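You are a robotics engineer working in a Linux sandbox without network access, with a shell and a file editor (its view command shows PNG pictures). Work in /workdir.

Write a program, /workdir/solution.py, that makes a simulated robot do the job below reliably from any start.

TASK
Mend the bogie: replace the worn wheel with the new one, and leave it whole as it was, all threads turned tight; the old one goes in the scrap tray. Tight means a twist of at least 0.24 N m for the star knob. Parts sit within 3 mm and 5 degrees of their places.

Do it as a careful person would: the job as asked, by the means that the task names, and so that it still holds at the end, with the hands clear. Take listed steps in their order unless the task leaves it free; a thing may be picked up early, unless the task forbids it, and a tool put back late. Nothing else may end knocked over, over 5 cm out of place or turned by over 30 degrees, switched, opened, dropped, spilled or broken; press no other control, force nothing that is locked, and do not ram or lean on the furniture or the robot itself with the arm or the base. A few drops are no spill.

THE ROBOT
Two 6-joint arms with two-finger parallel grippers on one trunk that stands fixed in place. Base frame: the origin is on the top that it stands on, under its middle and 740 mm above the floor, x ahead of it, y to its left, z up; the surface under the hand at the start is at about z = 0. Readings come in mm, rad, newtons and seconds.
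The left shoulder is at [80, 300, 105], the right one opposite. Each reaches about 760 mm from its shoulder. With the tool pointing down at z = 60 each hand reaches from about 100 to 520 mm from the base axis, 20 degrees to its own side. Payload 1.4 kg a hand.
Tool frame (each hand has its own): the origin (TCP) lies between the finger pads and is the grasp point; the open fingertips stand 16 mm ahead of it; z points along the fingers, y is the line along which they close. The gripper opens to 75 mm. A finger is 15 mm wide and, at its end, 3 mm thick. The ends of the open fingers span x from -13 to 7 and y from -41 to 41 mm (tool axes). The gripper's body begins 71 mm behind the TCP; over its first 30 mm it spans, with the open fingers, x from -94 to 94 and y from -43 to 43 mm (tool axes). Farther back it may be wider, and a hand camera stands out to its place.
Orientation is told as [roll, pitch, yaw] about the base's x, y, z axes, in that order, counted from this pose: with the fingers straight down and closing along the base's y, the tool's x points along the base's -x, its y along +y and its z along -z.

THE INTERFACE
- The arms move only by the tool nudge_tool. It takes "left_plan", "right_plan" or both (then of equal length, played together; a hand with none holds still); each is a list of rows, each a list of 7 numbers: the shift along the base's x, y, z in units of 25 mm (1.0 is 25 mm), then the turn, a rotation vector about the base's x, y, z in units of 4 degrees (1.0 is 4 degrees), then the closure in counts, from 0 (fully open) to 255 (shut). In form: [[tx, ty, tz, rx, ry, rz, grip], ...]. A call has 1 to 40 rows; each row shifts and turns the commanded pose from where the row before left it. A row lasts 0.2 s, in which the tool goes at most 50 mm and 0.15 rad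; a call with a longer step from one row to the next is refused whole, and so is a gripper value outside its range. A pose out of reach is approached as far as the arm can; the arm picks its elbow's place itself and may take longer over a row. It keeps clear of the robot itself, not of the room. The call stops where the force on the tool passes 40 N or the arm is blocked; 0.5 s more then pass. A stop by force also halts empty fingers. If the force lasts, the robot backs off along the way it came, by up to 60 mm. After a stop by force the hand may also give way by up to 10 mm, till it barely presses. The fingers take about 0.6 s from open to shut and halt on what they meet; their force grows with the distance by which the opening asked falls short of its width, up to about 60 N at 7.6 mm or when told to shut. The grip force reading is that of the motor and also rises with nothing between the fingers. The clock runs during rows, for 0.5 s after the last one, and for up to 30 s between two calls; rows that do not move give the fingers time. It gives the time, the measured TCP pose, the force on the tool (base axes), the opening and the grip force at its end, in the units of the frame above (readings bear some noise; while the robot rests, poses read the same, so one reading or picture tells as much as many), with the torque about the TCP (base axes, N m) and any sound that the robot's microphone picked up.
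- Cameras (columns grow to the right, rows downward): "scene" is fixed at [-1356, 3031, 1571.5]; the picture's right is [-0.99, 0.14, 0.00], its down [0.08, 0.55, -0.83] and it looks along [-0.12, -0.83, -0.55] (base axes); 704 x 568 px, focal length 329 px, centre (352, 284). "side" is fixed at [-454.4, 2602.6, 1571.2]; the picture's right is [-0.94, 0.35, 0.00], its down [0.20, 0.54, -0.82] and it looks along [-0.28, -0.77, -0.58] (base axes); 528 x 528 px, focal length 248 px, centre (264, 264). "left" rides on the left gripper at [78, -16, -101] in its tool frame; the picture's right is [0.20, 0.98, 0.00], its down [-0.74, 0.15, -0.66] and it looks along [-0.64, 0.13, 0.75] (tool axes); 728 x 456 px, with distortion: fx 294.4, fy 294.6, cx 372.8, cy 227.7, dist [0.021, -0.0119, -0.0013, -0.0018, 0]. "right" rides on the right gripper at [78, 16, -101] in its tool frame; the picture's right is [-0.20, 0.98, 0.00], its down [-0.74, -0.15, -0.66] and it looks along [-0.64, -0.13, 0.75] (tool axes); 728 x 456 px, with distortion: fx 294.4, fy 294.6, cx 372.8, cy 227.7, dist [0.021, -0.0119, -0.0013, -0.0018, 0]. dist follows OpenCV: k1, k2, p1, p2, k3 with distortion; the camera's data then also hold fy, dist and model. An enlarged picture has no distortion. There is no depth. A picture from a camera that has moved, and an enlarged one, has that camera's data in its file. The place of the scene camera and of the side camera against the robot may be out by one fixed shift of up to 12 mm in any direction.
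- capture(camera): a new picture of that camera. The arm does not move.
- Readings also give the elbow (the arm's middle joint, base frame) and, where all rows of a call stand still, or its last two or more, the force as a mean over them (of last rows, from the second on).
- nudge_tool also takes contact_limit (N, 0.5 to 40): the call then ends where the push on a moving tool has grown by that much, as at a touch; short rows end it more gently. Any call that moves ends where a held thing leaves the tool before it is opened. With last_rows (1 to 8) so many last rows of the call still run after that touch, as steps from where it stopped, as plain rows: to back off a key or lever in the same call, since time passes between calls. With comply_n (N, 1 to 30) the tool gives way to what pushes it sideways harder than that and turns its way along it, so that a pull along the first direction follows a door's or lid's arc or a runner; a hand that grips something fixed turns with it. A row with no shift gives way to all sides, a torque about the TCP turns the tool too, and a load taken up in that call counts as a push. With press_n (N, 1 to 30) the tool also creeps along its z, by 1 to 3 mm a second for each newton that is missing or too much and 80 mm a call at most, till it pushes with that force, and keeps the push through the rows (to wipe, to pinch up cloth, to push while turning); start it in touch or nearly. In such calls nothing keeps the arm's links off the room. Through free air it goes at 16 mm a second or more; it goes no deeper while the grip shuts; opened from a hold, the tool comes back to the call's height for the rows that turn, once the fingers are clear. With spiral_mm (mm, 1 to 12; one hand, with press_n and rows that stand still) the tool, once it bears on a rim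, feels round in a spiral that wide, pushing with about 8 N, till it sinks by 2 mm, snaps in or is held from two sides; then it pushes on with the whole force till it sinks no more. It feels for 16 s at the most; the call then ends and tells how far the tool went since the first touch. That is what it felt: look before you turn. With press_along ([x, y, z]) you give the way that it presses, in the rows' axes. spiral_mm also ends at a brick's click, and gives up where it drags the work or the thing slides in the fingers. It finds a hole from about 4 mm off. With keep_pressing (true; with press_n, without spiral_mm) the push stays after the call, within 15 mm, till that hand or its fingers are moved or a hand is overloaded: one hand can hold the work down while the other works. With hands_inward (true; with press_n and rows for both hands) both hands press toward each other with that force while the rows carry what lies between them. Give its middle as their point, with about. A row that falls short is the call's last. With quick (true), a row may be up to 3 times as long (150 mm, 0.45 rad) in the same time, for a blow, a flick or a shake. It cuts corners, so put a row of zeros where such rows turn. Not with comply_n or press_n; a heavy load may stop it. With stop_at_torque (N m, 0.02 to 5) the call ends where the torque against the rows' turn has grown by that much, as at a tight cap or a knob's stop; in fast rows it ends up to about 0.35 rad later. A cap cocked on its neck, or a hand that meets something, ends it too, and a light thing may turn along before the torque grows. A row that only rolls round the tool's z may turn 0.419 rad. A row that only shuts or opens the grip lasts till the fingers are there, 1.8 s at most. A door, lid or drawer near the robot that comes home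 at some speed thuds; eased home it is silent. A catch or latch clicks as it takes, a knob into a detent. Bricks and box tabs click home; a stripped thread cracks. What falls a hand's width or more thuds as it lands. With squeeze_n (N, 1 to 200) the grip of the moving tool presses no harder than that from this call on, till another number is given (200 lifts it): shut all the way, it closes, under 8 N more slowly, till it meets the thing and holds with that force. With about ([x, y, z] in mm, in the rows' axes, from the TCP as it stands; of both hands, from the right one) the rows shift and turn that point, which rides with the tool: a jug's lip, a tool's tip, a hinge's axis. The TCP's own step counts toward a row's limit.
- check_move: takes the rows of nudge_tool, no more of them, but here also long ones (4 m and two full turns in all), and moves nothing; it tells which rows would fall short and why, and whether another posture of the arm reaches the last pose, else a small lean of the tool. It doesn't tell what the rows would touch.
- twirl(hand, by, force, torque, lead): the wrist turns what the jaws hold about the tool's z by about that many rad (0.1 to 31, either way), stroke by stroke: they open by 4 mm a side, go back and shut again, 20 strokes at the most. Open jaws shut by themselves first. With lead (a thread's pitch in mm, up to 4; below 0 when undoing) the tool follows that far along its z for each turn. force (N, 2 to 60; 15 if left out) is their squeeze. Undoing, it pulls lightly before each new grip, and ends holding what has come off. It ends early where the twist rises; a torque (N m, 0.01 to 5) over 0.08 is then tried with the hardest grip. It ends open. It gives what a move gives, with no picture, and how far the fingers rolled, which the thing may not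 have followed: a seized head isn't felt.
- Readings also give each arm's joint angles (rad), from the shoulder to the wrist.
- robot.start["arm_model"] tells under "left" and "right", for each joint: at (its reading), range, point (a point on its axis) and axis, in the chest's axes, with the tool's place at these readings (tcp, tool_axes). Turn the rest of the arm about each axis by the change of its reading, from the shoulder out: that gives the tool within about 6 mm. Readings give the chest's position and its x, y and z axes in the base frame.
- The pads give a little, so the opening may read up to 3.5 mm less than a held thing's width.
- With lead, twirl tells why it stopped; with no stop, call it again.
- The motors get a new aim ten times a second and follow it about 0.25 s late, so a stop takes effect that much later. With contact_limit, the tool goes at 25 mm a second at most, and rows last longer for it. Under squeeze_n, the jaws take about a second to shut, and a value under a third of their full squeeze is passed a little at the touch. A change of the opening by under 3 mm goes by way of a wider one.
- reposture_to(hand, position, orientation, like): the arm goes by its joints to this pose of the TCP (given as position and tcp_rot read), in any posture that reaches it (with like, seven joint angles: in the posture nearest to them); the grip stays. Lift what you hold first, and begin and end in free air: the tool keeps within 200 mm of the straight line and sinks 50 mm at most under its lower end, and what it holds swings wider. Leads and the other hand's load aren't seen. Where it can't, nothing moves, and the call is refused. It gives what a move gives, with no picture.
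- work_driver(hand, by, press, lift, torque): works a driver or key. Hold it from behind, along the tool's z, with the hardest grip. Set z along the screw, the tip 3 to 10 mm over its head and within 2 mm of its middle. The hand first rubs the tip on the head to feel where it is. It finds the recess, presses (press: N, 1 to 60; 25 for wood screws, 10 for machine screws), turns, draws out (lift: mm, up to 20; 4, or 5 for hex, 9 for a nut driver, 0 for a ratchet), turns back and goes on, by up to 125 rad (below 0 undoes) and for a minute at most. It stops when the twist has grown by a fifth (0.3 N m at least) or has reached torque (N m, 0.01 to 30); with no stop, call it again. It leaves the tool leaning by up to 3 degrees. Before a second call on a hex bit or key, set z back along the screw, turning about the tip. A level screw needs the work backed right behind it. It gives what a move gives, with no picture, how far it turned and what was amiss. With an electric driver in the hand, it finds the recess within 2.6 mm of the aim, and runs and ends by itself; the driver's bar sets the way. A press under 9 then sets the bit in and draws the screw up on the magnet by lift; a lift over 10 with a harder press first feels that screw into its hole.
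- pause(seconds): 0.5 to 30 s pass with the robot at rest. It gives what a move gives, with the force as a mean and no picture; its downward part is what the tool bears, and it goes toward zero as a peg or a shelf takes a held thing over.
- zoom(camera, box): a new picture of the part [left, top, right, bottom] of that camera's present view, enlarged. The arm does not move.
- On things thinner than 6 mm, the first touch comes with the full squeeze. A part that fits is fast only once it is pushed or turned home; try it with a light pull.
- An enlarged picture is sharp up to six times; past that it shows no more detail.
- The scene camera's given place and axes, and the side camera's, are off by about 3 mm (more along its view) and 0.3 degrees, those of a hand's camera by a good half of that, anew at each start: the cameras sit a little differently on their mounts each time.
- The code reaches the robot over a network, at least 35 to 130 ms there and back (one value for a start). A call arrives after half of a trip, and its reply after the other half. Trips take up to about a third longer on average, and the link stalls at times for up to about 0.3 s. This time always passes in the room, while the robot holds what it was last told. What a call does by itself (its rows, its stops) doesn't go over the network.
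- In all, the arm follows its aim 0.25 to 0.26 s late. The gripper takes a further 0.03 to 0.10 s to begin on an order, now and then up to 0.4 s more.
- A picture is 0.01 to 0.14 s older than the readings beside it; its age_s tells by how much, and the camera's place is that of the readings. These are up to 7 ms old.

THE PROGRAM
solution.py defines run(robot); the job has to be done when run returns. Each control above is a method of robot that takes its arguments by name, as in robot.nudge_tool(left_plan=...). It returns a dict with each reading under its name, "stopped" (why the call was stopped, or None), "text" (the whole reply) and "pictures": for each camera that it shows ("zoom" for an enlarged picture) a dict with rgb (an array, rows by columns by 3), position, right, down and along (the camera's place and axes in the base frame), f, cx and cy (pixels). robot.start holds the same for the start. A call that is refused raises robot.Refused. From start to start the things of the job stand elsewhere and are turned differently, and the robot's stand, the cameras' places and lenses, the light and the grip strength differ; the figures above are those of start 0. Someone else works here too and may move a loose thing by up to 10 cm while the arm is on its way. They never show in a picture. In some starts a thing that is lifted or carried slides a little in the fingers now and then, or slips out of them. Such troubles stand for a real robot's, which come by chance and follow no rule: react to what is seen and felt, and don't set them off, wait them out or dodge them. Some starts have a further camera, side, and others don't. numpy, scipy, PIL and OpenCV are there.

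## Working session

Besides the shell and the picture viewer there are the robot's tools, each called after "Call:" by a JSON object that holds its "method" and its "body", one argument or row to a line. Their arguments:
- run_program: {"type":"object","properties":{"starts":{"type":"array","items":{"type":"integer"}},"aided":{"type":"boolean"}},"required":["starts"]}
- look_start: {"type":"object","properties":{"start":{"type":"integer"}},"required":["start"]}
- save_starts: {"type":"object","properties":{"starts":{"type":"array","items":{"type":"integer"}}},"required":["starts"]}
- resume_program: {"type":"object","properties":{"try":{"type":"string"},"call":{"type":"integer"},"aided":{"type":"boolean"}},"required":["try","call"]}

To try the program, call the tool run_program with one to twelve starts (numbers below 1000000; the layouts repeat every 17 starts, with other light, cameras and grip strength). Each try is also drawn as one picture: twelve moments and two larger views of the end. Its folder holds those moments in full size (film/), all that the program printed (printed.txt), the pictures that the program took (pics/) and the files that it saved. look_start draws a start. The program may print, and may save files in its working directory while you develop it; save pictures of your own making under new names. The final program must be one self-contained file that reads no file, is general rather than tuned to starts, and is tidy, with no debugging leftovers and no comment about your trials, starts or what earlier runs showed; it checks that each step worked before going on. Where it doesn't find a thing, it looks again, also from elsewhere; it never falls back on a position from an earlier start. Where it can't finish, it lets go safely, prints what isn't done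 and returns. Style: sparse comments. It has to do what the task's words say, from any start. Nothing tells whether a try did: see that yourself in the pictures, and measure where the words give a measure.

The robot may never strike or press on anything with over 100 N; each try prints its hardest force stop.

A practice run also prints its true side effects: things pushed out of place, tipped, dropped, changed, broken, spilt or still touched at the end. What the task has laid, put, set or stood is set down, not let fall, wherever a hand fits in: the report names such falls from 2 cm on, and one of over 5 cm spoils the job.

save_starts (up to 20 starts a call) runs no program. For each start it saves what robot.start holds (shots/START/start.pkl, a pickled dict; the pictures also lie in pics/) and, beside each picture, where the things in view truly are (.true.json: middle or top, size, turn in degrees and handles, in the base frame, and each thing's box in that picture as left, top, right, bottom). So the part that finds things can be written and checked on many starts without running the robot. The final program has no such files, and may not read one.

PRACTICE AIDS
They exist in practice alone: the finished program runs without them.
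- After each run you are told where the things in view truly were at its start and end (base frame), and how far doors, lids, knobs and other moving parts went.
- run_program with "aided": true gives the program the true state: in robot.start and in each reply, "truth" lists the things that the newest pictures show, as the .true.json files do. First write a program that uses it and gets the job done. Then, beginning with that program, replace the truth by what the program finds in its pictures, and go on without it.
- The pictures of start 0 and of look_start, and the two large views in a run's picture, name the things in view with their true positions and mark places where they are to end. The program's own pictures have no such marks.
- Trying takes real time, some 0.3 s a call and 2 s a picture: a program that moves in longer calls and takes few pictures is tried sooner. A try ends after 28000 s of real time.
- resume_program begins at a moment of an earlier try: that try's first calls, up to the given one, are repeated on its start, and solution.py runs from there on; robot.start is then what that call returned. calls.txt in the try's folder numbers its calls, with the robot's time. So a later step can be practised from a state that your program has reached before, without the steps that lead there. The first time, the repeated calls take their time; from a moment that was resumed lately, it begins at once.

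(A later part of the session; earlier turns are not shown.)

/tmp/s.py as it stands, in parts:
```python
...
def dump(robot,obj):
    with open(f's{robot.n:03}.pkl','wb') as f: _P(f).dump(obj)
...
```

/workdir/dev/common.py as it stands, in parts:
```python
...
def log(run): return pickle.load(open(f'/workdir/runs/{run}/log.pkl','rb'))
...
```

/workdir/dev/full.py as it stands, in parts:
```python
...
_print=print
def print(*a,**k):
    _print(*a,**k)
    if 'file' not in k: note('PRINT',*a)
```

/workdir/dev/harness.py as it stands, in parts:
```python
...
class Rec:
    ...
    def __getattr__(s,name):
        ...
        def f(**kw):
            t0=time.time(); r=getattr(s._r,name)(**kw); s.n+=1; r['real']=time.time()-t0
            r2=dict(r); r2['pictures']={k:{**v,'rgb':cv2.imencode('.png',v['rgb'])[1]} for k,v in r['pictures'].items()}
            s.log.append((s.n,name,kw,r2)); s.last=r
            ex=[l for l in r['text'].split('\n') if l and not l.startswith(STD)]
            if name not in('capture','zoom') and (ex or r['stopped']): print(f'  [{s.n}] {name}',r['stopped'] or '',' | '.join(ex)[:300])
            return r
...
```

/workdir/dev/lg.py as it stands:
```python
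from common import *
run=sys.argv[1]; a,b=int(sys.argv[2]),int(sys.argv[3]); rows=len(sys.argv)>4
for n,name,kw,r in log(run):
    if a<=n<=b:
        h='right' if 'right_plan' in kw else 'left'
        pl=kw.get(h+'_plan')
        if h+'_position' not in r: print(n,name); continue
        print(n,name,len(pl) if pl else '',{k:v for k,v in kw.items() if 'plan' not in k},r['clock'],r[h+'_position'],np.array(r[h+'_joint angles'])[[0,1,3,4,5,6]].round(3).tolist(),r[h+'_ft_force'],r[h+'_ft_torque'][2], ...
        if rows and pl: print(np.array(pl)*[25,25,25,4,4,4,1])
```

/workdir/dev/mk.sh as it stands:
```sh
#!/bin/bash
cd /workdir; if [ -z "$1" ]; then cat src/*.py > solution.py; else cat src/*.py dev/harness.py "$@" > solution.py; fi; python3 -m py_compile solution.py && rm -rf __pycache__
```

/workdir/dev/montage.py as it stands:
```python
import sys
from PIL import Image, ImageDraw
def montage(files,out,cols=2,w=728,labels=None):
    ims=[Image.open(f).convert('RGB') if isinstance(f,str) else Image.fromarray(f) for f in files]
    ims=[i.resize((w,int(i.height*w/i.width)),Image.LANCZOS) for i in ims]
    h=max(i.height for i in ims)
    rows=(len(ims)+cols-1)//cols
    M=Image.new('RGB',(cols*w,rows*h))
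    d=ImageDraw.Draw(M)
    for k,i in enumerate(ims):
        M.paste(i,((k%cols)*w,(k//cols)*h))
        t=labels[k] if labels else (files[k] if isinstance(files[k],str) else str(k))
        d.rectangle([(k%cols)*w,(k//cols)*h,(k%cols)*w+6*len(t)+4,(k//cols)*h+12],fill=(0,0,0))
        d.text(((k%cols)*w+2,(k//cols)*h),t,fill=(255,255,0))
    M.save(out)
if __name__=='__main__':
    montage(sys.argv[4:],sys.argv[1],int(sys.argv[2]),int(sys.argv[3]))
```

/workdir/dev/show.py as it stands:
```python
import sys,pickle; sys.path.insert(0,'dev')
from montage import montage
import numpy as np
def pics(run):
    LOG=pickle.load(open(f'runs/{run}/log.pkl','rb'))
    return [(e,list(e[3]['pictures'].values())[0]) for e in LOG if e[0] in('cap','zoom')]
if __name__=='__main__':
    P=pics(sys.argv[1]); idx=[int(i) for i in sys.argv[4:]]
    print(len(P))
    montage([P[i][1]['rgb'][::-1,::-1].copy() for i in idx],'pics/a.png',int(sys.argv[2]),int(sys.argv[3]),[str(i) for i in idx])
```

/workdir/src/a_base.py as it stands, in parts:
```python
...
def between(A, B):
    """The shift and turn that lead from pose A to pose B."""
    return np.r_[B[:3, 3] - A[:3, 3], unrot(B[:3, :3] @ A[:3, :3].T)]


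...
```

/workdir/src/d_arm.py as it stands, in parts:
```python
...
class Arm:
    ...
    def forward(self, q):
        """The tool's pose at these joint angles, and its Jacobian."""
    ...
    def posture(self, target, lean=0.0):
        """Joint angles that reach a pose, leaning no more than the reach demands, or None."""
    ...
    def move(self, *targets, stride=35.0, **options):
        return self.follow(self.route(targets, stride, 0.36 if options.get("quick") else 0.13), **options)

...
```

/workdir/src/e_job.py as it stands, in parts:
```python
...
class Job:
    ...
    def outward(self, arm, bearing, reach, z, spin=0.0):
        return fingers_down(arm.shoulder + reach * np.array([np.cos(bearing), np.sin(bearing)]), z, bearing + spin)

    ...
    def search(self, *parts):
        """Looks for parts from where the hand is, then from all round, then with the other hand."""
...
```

```bash
cd /workdir && export OMP_NUM_THREADS=1; sed -i "s/print(f'  \[{s.n}\] {name}',r\['stopped'\] or '',' | '.join(ex)\[:300\])/print(f'  [{s.n}]',' | '.join(ex).replace('; the commanded pose is now the measured one','').replace('hand out of reach, approached as far as the arm can','')[:200])/" dev/harness.py; sed -n '/STEP put the worn/,$p' runs/024_start8/trace.txt | grep -v ' look \|turn True' | cut -c1-170 | head -120
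```

```text
132 STEP put the worn wheel in the scrap tray
134   confirm worn wheel True (0.76, 0.85, 1) [321.2 102.2  25. ] yaw -135.3 tilt 0.3 [([326.0, 101.0, 38.0], -135.0, 0)]
138   confirm worn wheel True (0.72, 0.8, 1) [320.4 103.5  83.2] yaw -136.3 tilt 2.4 [([325.0, 102.0, 96.0], -136.0, 2)]
140   confirm scrap tray True (0.67, 0.82, 1) [563.  328.   -0.1] yaw 43.6 tilt 0.4 [([558.0, 333.0, 18.0], -135.0, 0)]
142   confirm scrap tray True (0.73, 0.85, 1) [561.7 328.1  -0.2] yaw 43.7 tilt 0.3 [([558.0, 333.0, 18.0], -135.0, 0)]
144   confirm worn wheel True (0.69, 0.82, 1) [561.4 326.6  21.7] yaw -63.4 tilt 2.0 [([558.0, 332.0, 35.0], -63.0, 3)]
147   confirm worn wheel True (0.66, 0.85, 1) [565.4 325.9   4.8] yaw -59.3 tilt 0.1 [([563.0, 334.0, 17.0], -63.0, 0)]
147 STEP fit the new wheel
149   confirm new wheel True (0.82, 0.98, 1) [  50.3 -129.2   -0.8] yaw 74.1 tilt 0.9 [([61.0, -140.0, 13.0], -81.0, 0)]
153   confirm new wheel True (0.85, 0.97, 1) [  49.8 -132.3   16.1] yaw 72.6 tilt 0.8 [([60.0, -142.0, 30.0], -81.0, 0)]
155   confirm new wheel True (0.84, 0.96, 1) [ 99.6 -52.2  12.9] yaw 110.8 tilt 0.5 [([108.0, -58.0, 27.0], -43.0, 1)]
158   confirm new wheel True (0.86, 1.0, 1) [ 99.4 -48.5   0.3] yaw 110.7 tilt 0.8 [([108.0, -57.0, 13.0], -43.0, 0)]
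161   confirm new wheel True (0.58, 0.66, 1) [ 95.1 -50.8   0.9] yaw 106.4 tilt 0.7 [([108.0, -57.0, 13.0], -43.0, 0)]
165   confirm new wheel True (0.79, 0.91, 1) [ 97.  -48.9  15.9] yaw 106.5 tilt 0.5 [([108.0, -56.0, 25.0], -43.0, 1)]
168   confirm new wheel True (0.82, 0.91, 1) [321.8 102.1  80.7] yaw -146.2 tilt 0.5 [([327.0, 101.0, 93.0], 65.0, 1)]
169   confirm new wheel True (0.73, 0.9, 1) [322.1 102.1  80.7] yaw -146.4 tilt 0.4 [([327.0, 101.0, 93.0], 65.0, 1)]
169   line_up 1 [ 0.6 -0.1  4.2  0.3 -0.2 -0.8]
170   eased 4 [ 0.3  0.5 -7.4  1.6  1.4 -0.8] [-1.8  0.9 -1.4]
172   confirm new wheel True (0.82, 0.92, 1) [321.5 102.8  55.2] yaw -146.0 tilt 0.6 [([326.0, 101.0, 68.0], 65.0, 1)]
174   confirm new wheel True (0.82, 0.91, 1) [322.2 102.2  54.6] yaw -146.4 tilt 0.5 [([327.0, 101.0, 67.0], 65.0, 1)]
174   line_up 2 [ 0.7  0.   2.6  0.5 -0.2 -0.7]
175   eased 5 [-0.4  0.8 -6.9  1.5  1.1 -0.7] [-1.1  0.7 -0.1]
178   confirm new wheel True (0.71, 0.93, 1) [321.2 102.3  25.1] yaw -145.4 tilt 0.1 [([326.0, 101.0, 38.0], 66.0, 0)]
178 STEP fit the guard
180   confirm guard True (0.96, 0.99, 1) [289.3 259.   -0.6] yaw -137.1 tilt 0.1 [([289.0, 257.0, 13.0], -136.0, 0)]
184   confirm guard True (0.95, 1.0, 1) [287.5 258.6  15.3] yaw -137.1 tilt 0.6 [([287.0, 257.0, 29.0], -136.0, 0)]
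187   confirm guard True (0.95, 0.99, 1) [358.6 134.3  81.8] yaw -136.3 tilt 0.5 [([362.0, 135.0, 95.0], -135.0, 1)]
190   confirm guard True (0.93, 0.96, 1) [356.8 135.8  82.1] yaw -136.5 tilt 0.2 [([361.0, 136.0, 96.0], -135.0, 1)]
197   confirm guard True (0.95, 0.99, 1) [357.4 134.2  82. ] yaw -136.8 tilt 0.3 [([361.0, 135.0, 96.0], -136.0, 1)]
203   confirm guard True (0.9, 0.93, 1) [356.6 134.8  82.5] yaw -136.8 tilt 0.8 [([360.0, 135.0, 96.0], -135.0, 1)]
203   line_up 16 [ 0.2 -0.4  6.  -0.7  0.3 -0.1]
204   eased 19 [-0.7 -0.1 -7.3  0.4  2.2 -0.1] [-0.8  0.2 -1.5]
207   confirm guard True (0.88, 0.9, 1) [355.8 134.8  51.7] yaw -136.7 tilt 0.7 [([359.0, 135.0, 65.0], -135.0, 0)]
207 STEP screw the right knob tight
209   confirm right knob True (0.69, 0.83, 1) [247.8 153.1   0.6] yaw -38.4 tilt 0.5 [([251.0, 149.0, 9.0], -37.0, 0)]
218   settle False 8 [-1.6  1.7  3.9  0.2  0.1  0.1]
218 PRINT trouble: the fingers don't get round the right knob
220   find right knob True (0.54, 0.87, 6) [247.5 152.8   0.7] yaw -38.0 tilt 0.3 [([251.0, 149.0, 9.0], -37.0, 0)]
222   confirm right knob True (0.56, 0.71, 1) [247.1 152.8   0.4] yaw -38.7 tilt 0.2 [([251.0, 149.0, 9.0], -37.0, 0)]
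226   settle True 3 [-0.7  0.2  2.9 -0.  -0.3 -0.1]
229   confirm right knob True (0.69, 0.85, 1) [255.9 151.2  14.3] yaw -38.3 tilt 2.6 [([259.0, 149.0, 23.0], -36.0, 2)]
232   confirm right knob True (0.79, 0.91, 1) [323.2  98.4  76. ] yaw -25.4 tilt 1.8 [([328.0, 97.0, 85.0], -24.0, 1)]
236   confirm right knob True (0.78, 0.9, 1) [321.9 102.4  79.7] yaw -26.3 tilt 2.3 [([326.0, 101.0, 88.0], -25.0, 2)]
236   line_up 4 [ 0.4  0.2  3.2  2.  -1.1 -0.7]
237   eased 7 [-0.6  0.7 -7.5  3.1  0.4 -0.8] [-2.1  3.1  0.6]
240   confirm right knob True (0.54, 0.67, 1) [321.4 102.3  69.4] yaw -27.1 tilt 1.2 [([326.0, 101.0, 78.0], -25.0, 0)]
242   confirm right knob True (0.67, 0.8, 1) [321.4 102.4  69.5] yaw -27.0 tilt 1.2 [([326.0, 101.0, 78.0], -25.0, 0)]
245   settle True 2 [ 0.2 -1.1 -3.1  0.7 -0.1 -0.4]
249   settle True 2 [-0.6 -0.8 -3.3  0.7  0.2 -0.6]
254   settle True 3 [ 0.7 -0.8  0.9  0.2 -0.4 -0.2]
257   settle True 1 [ 0.4 -0.1 -1.8  0.3 -0.2  0.1]
271 PRINT   [271] nudge_tool stopped in row 9 (left hand): the torque grew by the amount asked; the commanded pose is now the measured one stopped in row 9 (left hand): t
271 turn False 593.5 over 0.0 spin 1.49 [-1.  -1.2 -0.2 -0.3  0.5  0. ] [1.6 0.7 2.5] -0.4 32.9 [([326.0, 101.0, 70.0], -47.0, 0)]
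278   confirm right knob True (0.48, 0.61, 1) [321.3 101.9  61.6] yaw -55.5 tilt 0.0 [([326.0, 101.0, 70.0], -54.0, 0)]
278 STEP screw the left knob tight
280   confirm left knob True (0.72, 0.87, 1) [369.7 247.6  -0.7] yaw -32.2 tilt 1.0 [([370.0, 247.0, 9.0], -31.0, 0)]
282   settle True 1 [ 0.8  1.  -2.6 -0.3 -0.9  0.5]
285   confirm left knob True (0.72, 0.89, 1) [370.3 248.7  11.6] yaw -30.8 tilt 1.3 [([370.0, 249.0, 21.0], -29.0, 1)]
288   confirm left knob True (0.66, 0.81, 1) [391.5 170.2  80.1] yaw -31.4 tilt 0.4 [([394.0, 171.0, 89.0], -30.0, 1)]
292   confirm left knob True (0.65, 0.8, 1) [390.6 168.2  79.9] yaw -30.5 tilt 0.2 [([393.0, 169.0, 89.0], -29.0, 1)]
307   confirm left knob True (0.63, 0.78, 1) [392.2 167.   79.7] yaw -29.0 tilt 0.2 [([395.0, 168.0, 89.0], -28.0, 1)]
311   confirm left knob True (0.63, 0.78, 1) [391.7 167.7  79.7] yaw -28.7 tilt 0.2 [([394.0, 169.0, 89.0], -27.0, 1)]
311   line_up 23 [ 0.4 -0.4  3.2  0.2 -0.1  3.6]
312   eased 26 [-0.1 -0.3 -5.5  0.7  1.2  3.7] [-0.2 -0.1  1.1]
315   confirm left knob True (0.57, 0.7, 1) [391.3 168.1  69.3] yaw -31.1 tilt 0.3 [([394.0, 169.0, 78.0], -29.0, 0)]
317   confirm left knob True (0.54, 0.66, 1) [391.3 168.1  69.2] yaw -30.9 tilt 0.4 [([394.0, 169.0, 78.0], -29.0, 0)]
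338 PRINT   [338] nudge_tool stopped in row 5 (left hand): the torque grew by the amount asked; the commanded pose is now the measured one stopped in row 5 (left hand): t
338 turn False 737.1 over 0.0 spin 1.82 [ 0.4 -0.1 -0.6 -0.2  0.4  0. ] [0.8 0.6 0.1] -0.15 32.5 [([394.0, 169.0, 71.0], -31.0, 0)]
349   confirm left knob True (0.47, 0.6, 1) [391.3 167.9  62. ] yaw 1.6 tilt 0.2 [([394.0, 169.0, 70.0], -56.0, 0)]
349 PRINT done
349 PRINT real 1018 cpu 48
```

```bash
cd /workdir && export OMP_NUM_THREADS=1; sed -n '/STEP screw the right/,$p' runs/024_start3/trace.txt | grep -v ' look ' | cut -c1-170 | head -120; python3 dev/lg.py 024_start3 202 210;  python3 dev/lg.py 024_start3 261 267; python3 dev/lg.py 024_start3 276 281
```

```text
162 STEP screw the right knob tight
164   confirm right knob True (0.63, 0.73, 1) [238.2  80.7  -0. ] yaw 27.2 tilt 0.3 [([230.0, 84.0, 9.0], 24.0, 0)]
168   confirm right knob True (0.77, 0.86, 1) [237.5  79.3  15.2] yaw 27.2 tilt 0.3 [([228.0, 83.0, 24.0], 24.0, 0)]
171   confirm right knob True (0.79, 0.89, 1) [317.7 103.2  81. ] yaw 52.9 tilt 0.8 [([309.0, 102.0, 90.0], 50.0, 1)]
173   confirm right knob True (0.79, 0.89, 1) [317.7 103.2  81. ] yaw 52.6 tilt 1.1 [([309.0, 102.0, 90.0], 50.0, 1)]
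173   line_up 2 [ 0.4 -0.6  4.5 -1.1  0.1  0.3]
174   eased 5 [-0.1 -0.2 -4.9 -0.1  1.6  0.3] [-0.2  0.4  0.6]
177   confirm right knob True (0.45, 0.55, 1) [318.2 103.5  68.2] yaw 52.5 tilt 0.9 [([309.0, 102.0, 78.0], 50.0, 0)]
179   confirm right knob True (0.48, 0.59, 1) [318.1 103.3  68.2] yaw 52.5 tilt 1.0 [([309.0, 102.0, 78.0], 50.0, 0)]
181 turn True 381.2 over 5.36 spin -2.17 [ 1.2 -0.1 -0.4  0.  -0.  -0. ] [ 3.4 -2.8  1.4] 0.06 32.7 [([309.0, 102.0, 77.0], 169.0, 0)]
183 turn True 391.6 over 4.52 spin -2.17 [ 1.8  0.1  0.1  0.3 -0.  -0. ] [ 2.4 -3.4  3.3] 0.05 32.9 [([309.0, 102.0, 76.0], -72.0, 0)]
185 turn True 402.2 over 3.69 spin -2.17 [ 0.9 -0.2  0.6 -0.4  0.4 -0. ] [ 2.  -1.9  0.8] 0.05 32.7 [([309.0, 102.0, 75.0], 46.0, 0)]
187 turn True 411.0 over 2.85 spin -2.17 [-1.4 -1.3  0.5 -0.6  0.7 -0. ] [ 1.3 -1.9  3.6] 0.11 32.7 [([309.0, 102.0, 75.0], 168.0, 0)]
189 turn True 420.2 over 2.02 spin -2.17 [-0.9 -0.7 -0.9 -0.5  0.6 -0. ] [ 1.3 -1.8  3.3] 0.08 32.7 [([309.0, 102.0, 74.0], -73.0, 0)]
191 turn True 429.1 over 1.19 spin -2.16 [-1.  -0.7 -0.7 -0.5  0.6 -0. ] [ 1.1 -1.8  1.2] 0.08 32.7 [([309.0, 102.0, 73.0], 47.0, 0)]
194 turn True 445.6 over 0.35 spin -2.17 [-0.4 -1.  -0.3 -0.1  0.5  0. ] [ 2.2 -2.   1.3] 0.06 32.7 [([309.0, 102.0, 72.0], 166.0, 0)]
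197 turn True 462.9 over 0.0 spin -2.17 [-0.  -0.6 -1.3  0.1  0.5  0. ] [ 1.9 -3.   1.7] 0.07 32.7 [([309.0, 102.0, 71.0], -75.0, 0)]
200 turn True 480.2 over 0.0 spin -2.17 [ 0.2 -0.7 -1.   0.1  0.  -0. ] [ 2.8 -4.2  2.9] 0.16 32.7 [([309.0, 102.0, 70.0], 44.0, 0)]
202 PRINT   [202] nudge_tool stopped in row 5 (left hand): the torque grew by the amount asked; the commanded pose is now the measured one stopped in row 5 (left hand): t
202 turn False 486.9 over 0.0 spin 1.78 [-0.6 -1.8 -0.4  0.   0.1  0. ] [0.7 0.1 0.7] -0.14 32.7 [([309.0, 102.0, 70.0], 29.0, 0)]
208   confirm right knob True (0.43, 0.56, 1) [317.5 103.5  61.5] yaw 26.3 tilt 0.1 [([309.0, 102.0, 70.0], 23.0, 0)]
208 STEP screw the left knob tight
210   confirm left knob True (0.58, 0.71, 1) [227.7 231.3  -0.1] yaw 40.1 tilt 1.0 [([226.0, 233.0, 9.0], 38.0, 0)]
212   settle True 1 [-0.4  0.8 -1.   0.3  0.2  0.7]
215   confirm left knob True (0.76, 0.85, 1) [228.6 231.4  15.9] yaw 40.0 tilt 1.5 [([226.0, 234.0, 24.0], 38.0, 0)]
218   confirm left knob True (0.73, 0.82, 1) [313.7 199.6  80.2] yaw 50.1 tilt 0.4 [([310.0, 198.0, 89.0], 48.0, 1)]
220   confirm left knob True (0.73, 0.83, 1) [313.  199.9  79.3] yaw 49.9 tilt 0.3 [([309.0, 198.0, 88.0], 48.0, 1)]
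220   line_up 2 [ 0.5  0.3  2.8 -0.3  0.   0.7]
221   eased 5 [-0.6  0.2 -7.3  0.3  2.3  0.7] [-2.3  2.1 -0.6]
224   confirm left knob True (0.49, 0.62, 1) [312.8 199.6  68.9] yaw 50.3 tilt 1.5 [([309.0, 198.0, 78.0], 47.0, 0)]
226   confirm left knob True (0.51, 0.64, 1) [312.7 199.7  69. ] yaw 50.1 tilt 1.7 [([309.0, 198.0, 78.0], 47.0, 0)]
228 turn True 522.5 over 6.18 spin -2.16 [ 1.1  0.5 -1.7  0.1  0.3  0. ] [ 1.4 -0.6  0.3] 0.08 32.0 [([309.0, 198.0, 77.0], 167.0, 0)]
230 turn True 532.1 over 5.34 spin -2.17 [ 0.5  0.1 -0.7 -0.2  0.6  0. ] [ 2.2 -2.1  1.1] 0.11 32.2 [([309.0, 198.0, 76.0], -73.0, 0)]
232 turn True 541.7 over 4.51 spin -2.16 [-0.2 -0.2 -1.3 -0.1  0.4  0. ] [ 1.3 -1.9  1. ] 0.08 32.2 [([309.0, 198.0, 75.0], 47.0, 0)]
234 turn True 550.9 over 3.67 spin -2.16 [-0.3 -0.7 -0.6 -0.3  0.3 -0. ] [ 1.7 -1.5  2. ] 0.08 32.2 [([309.0, 198.0, 75.0], 168.0, 0)]
236 turn True 560.5 over 2.84 spin -2.17 [-1.  -0.9 -0.9 -0.1  0.4  0. ] [ 3.2 -1.1  1.7] 0.06 32.0 [([309.0, 198.0, 74.0], -72.0, 0)]
238 turn True 569.7 over 2.01 spin -2.16 [ 0.2 -0.4  0.2 -0.2  0.  -0. ] [ 2.2 -0.4  1.5] 0.07 32.0 [([309.0, 198.0, 73.0], 49.0, 0)]
240 turn True 578.9 over 1.17 spin -2.15 [-0.1 -0.5 -1.6 -0.2  0.4  0. ] [ 0.8 -1.   0.5] 0.07 32.0 [([309.0, 198.0, 72.0], 170.0, 0)]
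242 PRINT   [242] nudge_tool stopped in row 37 (left hand): the torque grew by the amount asked; the commanded pose is now the measured one stopped in row 37 (left hand):
242 turn False 595.1 over 0.41 spin -1.78 [-0.1 -0.9 -1.9 -0.   0.8  0. ] [ 0.6 -0.3 -0.6] -0.07 32.0 [([309.0, 198.0, 71.0], -49.0, 0)]
247 PRINT   [247] nudge_tool stopped in row 29 (left hand): the torque grew by the amount asked; the commanded pose is now the measured one stopped in row 29 (left hand):
247 turn False 611.1 over 0.0 spin -0.87 [-0.5 -0.6 -1.4 -0.4  0.3  0. ] [1.8 1.8 1. ] -0.09 32.4 [([309.0, 198.0, 71.0], 130.0, 0)]
261 PRINT   [261] nudge_tool stopped in row 8 (left hand): the torque grew by the amount asked; the commanded pose is now the measured one stopped in row 8 (left hand): t
261 turn False 628.4 over 0.0 spin 1.5 [ 0.1 -0.9 -1.  -0.   0.3  0. ] [ 2.8 -0.7  0.9] -0.18 32.7 [([309.0, 198.0, 70.0], 33.0, 0)]
268   confirm left knob False (0.18, 0.23, 1) [312.5 199.7  62. ] yaw 108.0 tilt 0.0 [([309.0, 198.0, 70.0], 22.0, 0)]
268 PRINT trouble: the left knob isn't seen on its stud
270   find left knob False (0.38, 0.49, 11) [312.5 199.7  62. ] yaw 108.0 tilt 0.0 [([309.0, 198.0, 70.0], 22.0, 0)]
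272   find left knob True (0.7, 0.97, 9) [311.4 200.3  63. ] yaw 83.4 tilt 0.2 [([309.0, 198.0, 70.0], 22.0, 0)]
274   confirm left knob True (0.45, 0.62, 1) [311.6 199.7  63.2] yaw 84.4 tilt 0.4 [([309.0, 198.0, 70.0], 22.0, 0)]
276 PRINT   [276] nudge_tool stopped in row 4 (left hand): the torque grew by the amount asked; the commanded pose is now the measured one stopped in row 4 (left hand): t
276 turn False 650.1 over 1.15 spin 1.95 [ 0.7 -1.2 -2.3 -0.   0.3  0. ] [2.1 1.6 1. ] -0.57 32.0 [([309.0, 198.0, 70.0], 17.0, 0)]
282   confirm left knob True (0.42, 0.55, 1) [312.6 199.5  61.9] yaw 78.6 tilt 0.2 [([309.0, 198.0, 70.0], 16.0, 0)]
282 PRINT done
282 PRINT real 913 cpu 39
202 nudge_tool 40 {'quick': False, 'stop_at_torque': 0.25} 486.9 [310.5, 102.5, 83.9] [0.51, 0.166, 1.815, 1.175, 1.531, 1.714] [0.7, 0.1, 0.7] -0.14 32.7 stopped in row 5 (left hand): the torque grew by the amount asked; the commanded pose is now the measured one
203 nudge_tool 1 {} 487.7 [310.3, 102.6, 83.9] [0.51, 0.166, 1.815, 1.173, 1.531, 1.703] [-1.8, -0.7, -1.7] 0.35 32.7 
204 nudge_tool 1 {} 488.5 [309.9, 102.4, 84.2] [0.51, 0.18, 1.799, 1.176, 1.531, 1.616] [-4.2, 0.8, -1.3] 0.55 32.7 
205 nudge_tool 1 {} 489.3 [310.5, 102.9, 84.1] [0.508, 0.18, 1.798, 1.176, 1.531, 1.609] [1.6, -1.5, 0.4] -0.27 32.7 
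206 nudge_tool 3 {} 490.7 [310.2, 102.5, 108.3] [0.508, 0.166, 1.719, 1.269, 1.529, 1.634] [-0.5, 0.3, -2.2] -0.01 47.6 
207 nudge_tool 6 {'quick': True} 492.5 [307.4, 104.5, 109.2] [0.52, 0.243, 1.625, 1.3, 1.532, 1.176] [-3.3, 1.8, -1.6] 0.03 47.6 
208 zoom
209 nudge_tool 13 {'quick': True} 496.3 [221.4, 234.5, 48.7] [0.328, -0.15, 2.274, 1.028, 1.536, 0.089] [3.5, -1.7, 0.8] 0.03 47.6 
210 zoom
261 nudge_tool 40 {'quick': False, 'stop_at_torque': 0.25} 628.4 [311.2, 196.9, 82.9] [0.202, 0.038, 1.963, 1.159, 1.529, 1.421] [2.8, -0.7, 0.9] -0.18 32.7 stopped in row 8 (left hand): the torque grew by the amount asked; the commanded pose is now the measured one
262 nudge_tool 1 {} 629.2 [310.8, 196.8, 82.9] [0.204, 0.04, 1.962, 1.159, 1.529, 1.407] [-1.5, -1.5, -1.3] 0.33 32.7 
263 nudge_tool 1 {} 630.0 [310.5, 196.5, 82.8] [0.206, 0.052, 1.95, 1.157, 1.529, 1.326] [-1.6, -1.4, -0.1] 0.43 32.7 
264 nudge_tool 1 {} 630.8 [310.2, 196.4, 82.9] [0.211, 0.066, 1.934, 1.159, 1.527, 1.232] [-3.4, -0.6, -1.2] 0.57 32.7 
265 nudge_tool 1 {} 631.7 [310.4, 196.7, 83.0] [0.209, 0.068, 1.934, 1.159, 1.525, 1.229] [1.8, -0.4, 1.2] -0.14 32.7 
266 nudge_tool 3 {} 633.1 [308.8, 197.5, 106.9] [0.206, 0.049, 1.857, 1.257, 1.525, 1.237] [0.2, 0.1, -2.0] -0.01 47.6 
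267 nudge_tool 5 {'quick': True} 634.7 [307.9, 197.6, 109.1] [0.213, 0.063, 1.833, 1.272, 1.527, 1.15] [-3.0, 1.1, -2.9] 0.05 47.6 
276 nudge_tool 40 {'quick': False, 'stop_at_torque': 0.25} 650.1 [312.4, 197.0, 82.2] [0.206, -0.031, 2.035, 1.155, 1.529, 1.869] [2.1, 1.6, 1.0] -0.57 32.0 stopped in row 4 (left hand): the torque grew by the amount asked; the commanded pose is now the measured one
277 nudge_tool 1 {} 650.9 [312.4, 197.5, 82.2] [0.204, -0.031, 2.035, 1.157, 1.529, 1.873] [-0.6, 0.4, -0.4] 0.32 32.0 
278 nudge_tool 1 {} 651.7 [312.3, 197.5, 82.2] [0.202, -0.028, 2.033, 1.155, 1.527, 1.843] [-1.2, -1.8, 0.3] 0.69 32.0 
279 nudge_tool 2 {} 652.7 [312.3, 197.0, 82.2] [0.204, -0.03, 2.033, 1.155, 1.527, 1.847] [1.2, 2.1, 1.9] -0.61 32.0 
280 nudge_tool 3 {} 654.1 [314.5, 197.3, 107.3] [0.206, -0.049, 1.951, 1.251, 1.527, 1.915] [0.1, 0.6, -1.8] -0.01 48.1 
281 nudge_tool 8 {'quick': True} 656.3 [307.3, 197.7, 110.1] [0.213, 0.047, 1.847, 1.264, 1.529, 1.183] [-2.8, 1.0, -1.2] 0.02 48.1 
```

```bash
cd /workdir && export OMP_NUM_THREADS=1; cat > dev/mv.py <<'E'
from common import *
# when did things move (truth)
for run in sys.argv[2:]:
    last=None
    for n,name,kw,r in log(run):
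        t=[(t['centre'],t['yaw'],t['tilt']) for t in r.get('truth',[]) if 'centre' in t and t['name']==sys.argv[1]]
        if t and t!=last: print(run,n,r.get('clock'),t); last=t
E
python3 dev/mv.py 'scrap tray' 024_start8; python3 dev/lg.py 024_start8 143 150; python3 dev/lg.py 024_start8 148 148 r;  sed -n '/STEP put the worn/,$p' runs/024_start2/trace.txt | grep -v ' look \|turn True' | cut -c1-170 | head -12; sed -n '/STEP take off the guard/,$p' runs/024_start0/trace.txt | grep  'guard' | cut -c1-170 | head -12; python3 dev/lg.py 024_start0 134 140
```

```text
024_start8 1 1.8 [([558.0, 333.0, 18.0], -135.0, 0)]
024_start8 166 412.1 [([512.0, 291.0, 18.0], -141.0, 0)]
143 nudge_tool 6 {'quick': False} 368.1 [553.4, 332.0, 47.3] [-0.024, 1.042, 0.562, 1.36, 1.679, -0.04] [-1.6, -0.9, -0.2] 0.03 51.8 
144 zoom
145 nudge_tool 6 {} 370.2 [559.0, 333.3, 33.7] [-0.028, 1.087, 0.529, 1.349, 1.679, -0.04] [-2.9, -0.4, 0.2] 0.0 51.8 
146 nudge_tool 4 {} 371.8 [561.7, 331.9, 52.5] [-0.023, 1.035, 0.553, 1.333, 1.681, -0.04] [4.3, 0.6, -1.6] -0.05 65.7 
147 zoom
148 nudge_tool 20 {'quick': True} 376.9 [38.8, -122.2, 59.0] [1.511, -0.293, 2.332, 1.03, 1.567, 0.782] [1.2, -2.4, -0.4] 0.04 75.0 
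149 zoom
150 nudge_tool 5 {} 379.0 [40.5, -119.4, 31.4] [1.503, -0.248, 2.416, 0.897, 1.564, 0.773] [-1.2, 0.0, 2.4] -0.06 66.0 
148 nudge_tool 20 {'quick': True} 376.9 [38.8, -122.2, 59.0] [1.511, -0.293, 2.332, 1.03, 1.567, 0.782] [1.2, -2.4, -0.4] 0.04 75.0 
[[ -7.15   1.7   -0.88  -0.44   1.29   1.32   0.  ]
 [ -8.88  17.75  -6.19  -0.37  -0.94   6.14   0.  ]
 [-10.14  16.83  -5.65   0.18  -0.1    4.5    0.  ]
 [-10.81  18.87  -5.53   0.6    0.06   3.12   0.  ]
 [-15.47  17.94  -5.15   0.4    1.1    4.06   0.  ]
 [-12.71  16.74  -5.42   0.22   0.4    4.49   0.  ]
 [-11.35  16.71  -5.56   0.25   0.06   4.49   0.  ]
 [ -9.61  17.4   -5.74   0.41  -0.39   4.49   0.  ]
 [ -7.44  19.43  -5.88   0.84  -0.94   4.5    0.  ]
 [-13.36  17.93  -5.34   0.48   0.38   4.51   0.  ]
 [-14.18  17.12  -7.56  -0.65   1.62   4.5    0.  ]
 [-14.16  16.49  -5.47   0.19   0.36   4.49   0.  ]
 [-14.03  15.73  -5.56   0.11   0.31   4.49   0.  ]
 [-12.2   19.34  -1.6    0.96  -0.12   4.49   0.  ]
 [-13.12  17.51  -3.53   0.54   0.06   4.49   0.  ]
 [-13.53  14.88  -5.84   0.01   0.13   4.49   0.  ]
 [ -9.6   11.1   -4.32   0.     0.04   3.36   0.  ]
 [ -3.51   3.56  -1.59   0.     0.01   1.12   0.  ]
 [  0.01   0.01   0.    -0.    -0.     0.     0.  ]
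 [  0.     0.     0.    -0.    -0.     0.     0.  ]]
114 STEP put the worn wheel in the scrap tray
116   confirm worn wheel True (0.7, 0.82, 1) [354.4  90.1  24.6] yaw -179.5 tilt 0.4 [([352.0, 91.0, 38.0], 180.0, 0)]
120   confirm worn wheel False (0.32, 0.44, 1) [350.2  93.7  85.5] yaw -179.9 tilt 1.6 [([349.0, 93.0, 100.0], -180.0, 1)]
120 PRINT trouble: the worn wheel isn't seen in the fingers
122   confirm worn wheel True (0.35, 0.49, 1) [350.7  93.7  89.8] yaw -177.5 tilt 1.3 [([348.0, 94.0, 103.0], -180.0, 1)]
124   confirm scrap tray True (0.75, 0.78, 1) [687.3  91.3   0.9] yaw -0.1 tilt 0.5 [([680.0, 91.0, 18.0], -180.0, 0)]
126   confirm worn wheel False (0.24, 0.81, 1) [686.9  88.4  10. ] yaw -160.4 tilt 0.8 [([684.0, 87.0, 22.0], -163.0, 1)]
126 PRINT trouble: the worn wheel isn't seen in the fingers
128   confirm worn wheel False (0.28, 0.39, 1) [689.6  87.   23.9] yaw -160.4 tilt 0.3 [([686.0, 87.0, 35.0], -163.0, 1)]
128 PRINT trouble: the worn wheel isn't seen in the fingers
130   confirm worn wheel False (0.27, 0.4, 1) [688.1  86.9  23.6] yaw -160.5 tilt 0.4 [([685.0, 87.0, 34.0], -163.0, 1)]
130 PRINT trouble: the worn wheel isn't seen in the fingers
86 STEP take off the guard
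88   confirm guard True (0.9, 0.94, 1) [256.9 200.1  52.1] yaw -92.6 tilt 0.2 [([259.0, 200.0, 65.0], -90.0, 0)]
92   confirm guard True (0.93, 0.97, 1) [257.9 199.5  83.9] yaw -92.5 tilt 0.5 [([260.0, 200.0, 97.0], -90.0, 1)]
94   confirm guard True (0.95, 0.99, 1) [110.5 150.8  14.5] yaw -92.8 tilt 0.8 [([115.0, 145.0, 26.0], -90.0, 1)]
97   confirm guard True (0.94, 0.98, 1) [108.3 151.7  -0.4] yaw -92.6 tilt 0.4 [([113.0, 145.0, 13.0], -90.0, 0)]
132 STEP fit the guard
134   confirm guard False (0.0, 0.0, 1) [108.3 151.7  -0.4] yaw -92.6 tilt 0.4 []
135   find guard True (0.53, 1.0, 3) [ 38.5 147.6   0.6] yaw -81.4 tilt 0.1 [([45.0, 137.0, 13.0], -79.0, 0)]
138   find guard True (0.58, 0.96, 3) [ 39.2 147.6  -0.1] yaw -81.3 tilt 0.9 [([45.0, 137.0, 13.0], -79.0, 0)]
141   find guard True (0.94, 0.98, 3) [ 38.9 147.7   0.3] yaw -81.3 tilt 0.4 [([45.0, 137.0, 13.0], -79.0, 0)]
144   find guard True (0.95, 0.99, 3) [ 39.1 148.2  -0.1] yaw -81.3 tilt 0.6 [([45.0, 137.0, 13.0], -79.0, 0)]
147   find guard True (0.96, 0.99, 3) [ 39.  147.5   0.2] yaw -81.3 tilt 0.9 [([45.0, 137.0, 13.0], -79.0, 0)]
134 zoom
135 capture
136 nudge_tool 8 {'quick': True} 335.1 [103.0, 152.9, 65.1] [1.033, -0.333, 2.346, 1.166, 1.564, 1.007] [2.0, -1.0, 0.3] -0.01 65.5 
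137 nudge_tool 6 {} 337.2 [97.8, 156.9, 115.3] [1.045, -0.37, 2.169, 1.391, 1.564, 1.044] [-0.2, 1.1, -2.8] -0.03 75.0 
138 capture
139 nudge_tool 8 {'quick': True} 339.7 [59.3, 154.8, 76.0] [1.264, -0.41, 2.349, 1.279, 1.562, 1.379] [1.3, -1.9, 0.8] -0.02 75.0 
140 nudge_tool 5 {} 341.3 [60.5, 152.5, 115.5] [1.258, -0.442, 2.208, 1.421, 1.562, 1.393] [-1.0, 0.7, -2.7] 0.01 75.0 
```

```bash
cd /workdir && export OMP_NUM_THREADS=1; python3 dev/lg.py 024_start8 159 160 r | head -40; cat > dev/z4.py <<'E'
def run(robot):
    global R
    R=robot; job=Job(robot); arm=job.arm
    arm.move(job.outward(arm,-0.7,260,100)); out=[]
    t0=time.time()
    for b in (-2.0,-1.57,-1.1,-0.6,0.3):
      for z in (24,70,130):
        s=f'b {b} z {z}: '
        for spin in (-1.9,-1.3,-.7,0,.7,1.3,1.9):
            rs=np.arange(200,60,-8.)
            qs=[arm.posture(job.outward(arm,bb,r,z,sp)) for bb,r,sp in [(-.7,200,spin/2),(-.7,200,spin),((b-.7)/2,200,spin)]+[(b,r,spin) for r in rs]]
            k=([q is None for q in qs]+[True]).index(True); qs=qs[:k]
            last=arm.forward(arm.aim)[0]; rows=[]
            for q in qs:
                T=arm.forward(q)[0]; d=between(last,T); last=T; rows.append(np.r_[d[:3]/25,np.degrees(d[3:])/4].tolist()+[0])
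            t=robot.check_move(left_plan=rows)['text']
            if not out: _print(t)
            import re
            m=re.search(r'row (\d+)',t); out.append((b,z,spin,t))
            s+=f'{int(200-8*(int(m.group(1))-4)):4}{"b" if "body" in t else "?"}' if m else f' ({int(rs[k-4])})'
        _print(s)
    _print(time.time()-t0); pickle.dump(out,open('cm.pkl','wb'))
E
dev/mk.sh dev/full.py dev/z4.py
```

```text
159 nudge_tool 22 {'quick': True} 395.3 [231.2, -384.2, 147.8] [-0.471, -0.204, 1.908, 1.367, 1.567, 0.051] [-2.1, 2.0, -2.8] 0.05 65.8 
[[  0.28  -2.05  -8.17  -0.85   0.17   0.01  31.  ]
 [  7.32 -24.64   6.    -0.78   0.55  -7.23  31.  ]
 [  6.98 -17.34   4.82   0.03   0.39  -6.1   31.  ]
 [  7.03 -17.31   4.85   0.05   0.39  -6.1   31.  ]
 [  6.65 -17.12   4.9    0.13   0.55  -6.09  31.  ]
 [  7.8  -17.51   4.83   0.02   0.18  -6.11  31.  ]
 [  8.08 -17.7    4.82   0.01   0.1   -6.12  31.  ]
 [  8.34 -18.05   4.81   0.     0.03  -5.89  31.  ]
 [  8.88 -19.08   4.78  -0.05  -0.08  -4.78  31.  ]
 [  9.94 -17.3    6.76   0.29  -0.41  -6.12  31.  ]
 [ 12.55 -16.79   9.62   0.58  -1.08  -6.13  31.  ]
 [  8.4  -20.18   4.83  -0.15  -0.1   -6.13  31.  ]
 [  8.57 -20.29   1.36  -0.64   1.61  -6.13  31.  ]
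 [  7.75 -20.55   4.79  -0.09  -0.03  -6.13  31.  ]
 [  7.32 -20.51   4.74  -0.06  -0.01  -6.12  31.  ]
 [  6.94 -20.33   4.7   -0.02   0.01  -6.12  31.  ]
 [  6.64 -20.08   4.66   0.03   0.02  -6.12  31.  ]
 [  6.94 -18.73   4.67   0.19   0.01  -7.69  31.  ]
 [  5.   -14.55   3.54   0.1    0.    -4.59  31.  ]
 [  1.42  -5.07   1.08   0.03  -0.    -1.53  31.  ]
 [  0.    -0.     0.     0.     0.     0.    31.  ]
 [  0.    -0.     0.     0.     0.     0.    31.  ]]
160 nudge_tool 34 {'quick': True} 402.9 [125.1, -50.2, 61.1] [1.496, 0.469, 1.504, 1.192, 1.6, -0.866] [0.9, 4.7, -2.1] 0.04 65.7 
[[ -3.09  -1.27  -2.9   -0.17   1.06  -0.23  31.  ]
 [ -6.57 -19.2    6.13  -0.17  -0.7   -5.89  31.  ]
 [-15.5  -12.45  -0.39   0.2    0.65  -4.46  31.  ]
 [-15.29 -12.43  -0.32   0.22   0.63  -4.46  31.  ]
 [-15.25 -12.41  -0.32   0.24   0.61  -4.46  31.  ]
 [-15.1  -12.4   -0.25   0.26   0.6   -4.46  31.  ]
 [-15.08 -12.38  -0.25   0.28   0.58  -4.46  31.  ]
 [-15.03 -12.36  -0.23   0.29   0.56  -4.47  31.  ]
 [-23.54 -10.09  15.86   0.77   2.61  -4.47  31.  ]
 [ -6.04 -14.73  33.44  -0.32  -1.57  -4.47  31.  ]
 [-14.96 -12.33  -9.87   0.36   0.58  -4.47  31.  ]
 [-14.79 -12.37  -0.19   0.35   0.49  -4.47  31.  ]
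 [-14.77 -12.36  -5.03   0.36   0.47  -4.47  31.  ]
 [-14.71 -12.38  -0.15   0.37   0.45  -4.47  31.  ]
 [-16.99 -10.92  -0.02   0.71   0.99  -4.47  31.  ]
 [-19.51  -8.69   0.33   1.19   1.65  -4.48  31.  ]
```

Call:
{"method": "run_program", "body": {
  "starts": [0],
  "aided": true
}}

```text
start 0: the program ran to its end; ended at 23 s after 106 calls; force stops 0; side effects: none; picture: runs/025_start0/film.png
truly, at the start (base frame, mm): scrap tray top [259.0, 480.0, 4.0], turned -90.0 degrees; leaflet middle [536.0, 202.0, 133.0], turned -93.0 degrees; scrap tray middle [259.0, 480.0, 18.0], turned -90.0 degrees
truly, at the end (base frame, mm): scrap tray top [259.0, 480.0, 4.0], turned -90.0 degrees; leaflet middle [536.0, 202.0, 133.0], turned -93.0 degrees; scrap tray middle [259.0, 480.0, 18.0], turned -90.0 degrees
left hand would fall short: row 10, 11, 12, 13, 14, 15, 16, 17, 18, 19, 20, 21 (row 10: the arm would meet the robot's body; short by 6.0 mm and 0.0 rad; no clear posture reaches the last pose from here)
b -2.0 z 24:  152b 200b 200b 200b 200b 200b 168b
b -2.0 z 70:  136b 200b 200b 200b 200b 200b 128b
b -2.0 z 130:  (152) (128) 200b 200b 200b (128) (152)
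b -1.57 z 24:  168b 200b 200b 200b 128b 160b 168b
b -1.57 z 70:  152b 200b 128b 200b 128b 152b 152b
b -1.57 z 130:  (152) (128) (112) (104) (112) (128) (152)
b -1.1 z 24:  168b 152b 136b 160b  88b 128b 144b
b -1.1 z 70:  128b 136b 128b 128b  88b 120b 136b
b -1.1 z 130:  (152) (128) (112) (104) (112) (128) (152)
b -0.6 z 24:  136b 120b 128b 152b  88b 120b 128b
b -0.6 z 70:  128b 120b 104b 128b  88b 120b 128b
b -0.6 z 130:  (152) (128) (112) (104) (112) (128) (152)
b 0.3 z 24:  136b 120b 128b 152b  88b 120b 136b
b 0.3 z 70:  128b 112b 104b 128b  88b 120b 128b
b 0.3 z 130:  (152) (128) (112) (104) (112) (128) (152)
50.71336650848389
```

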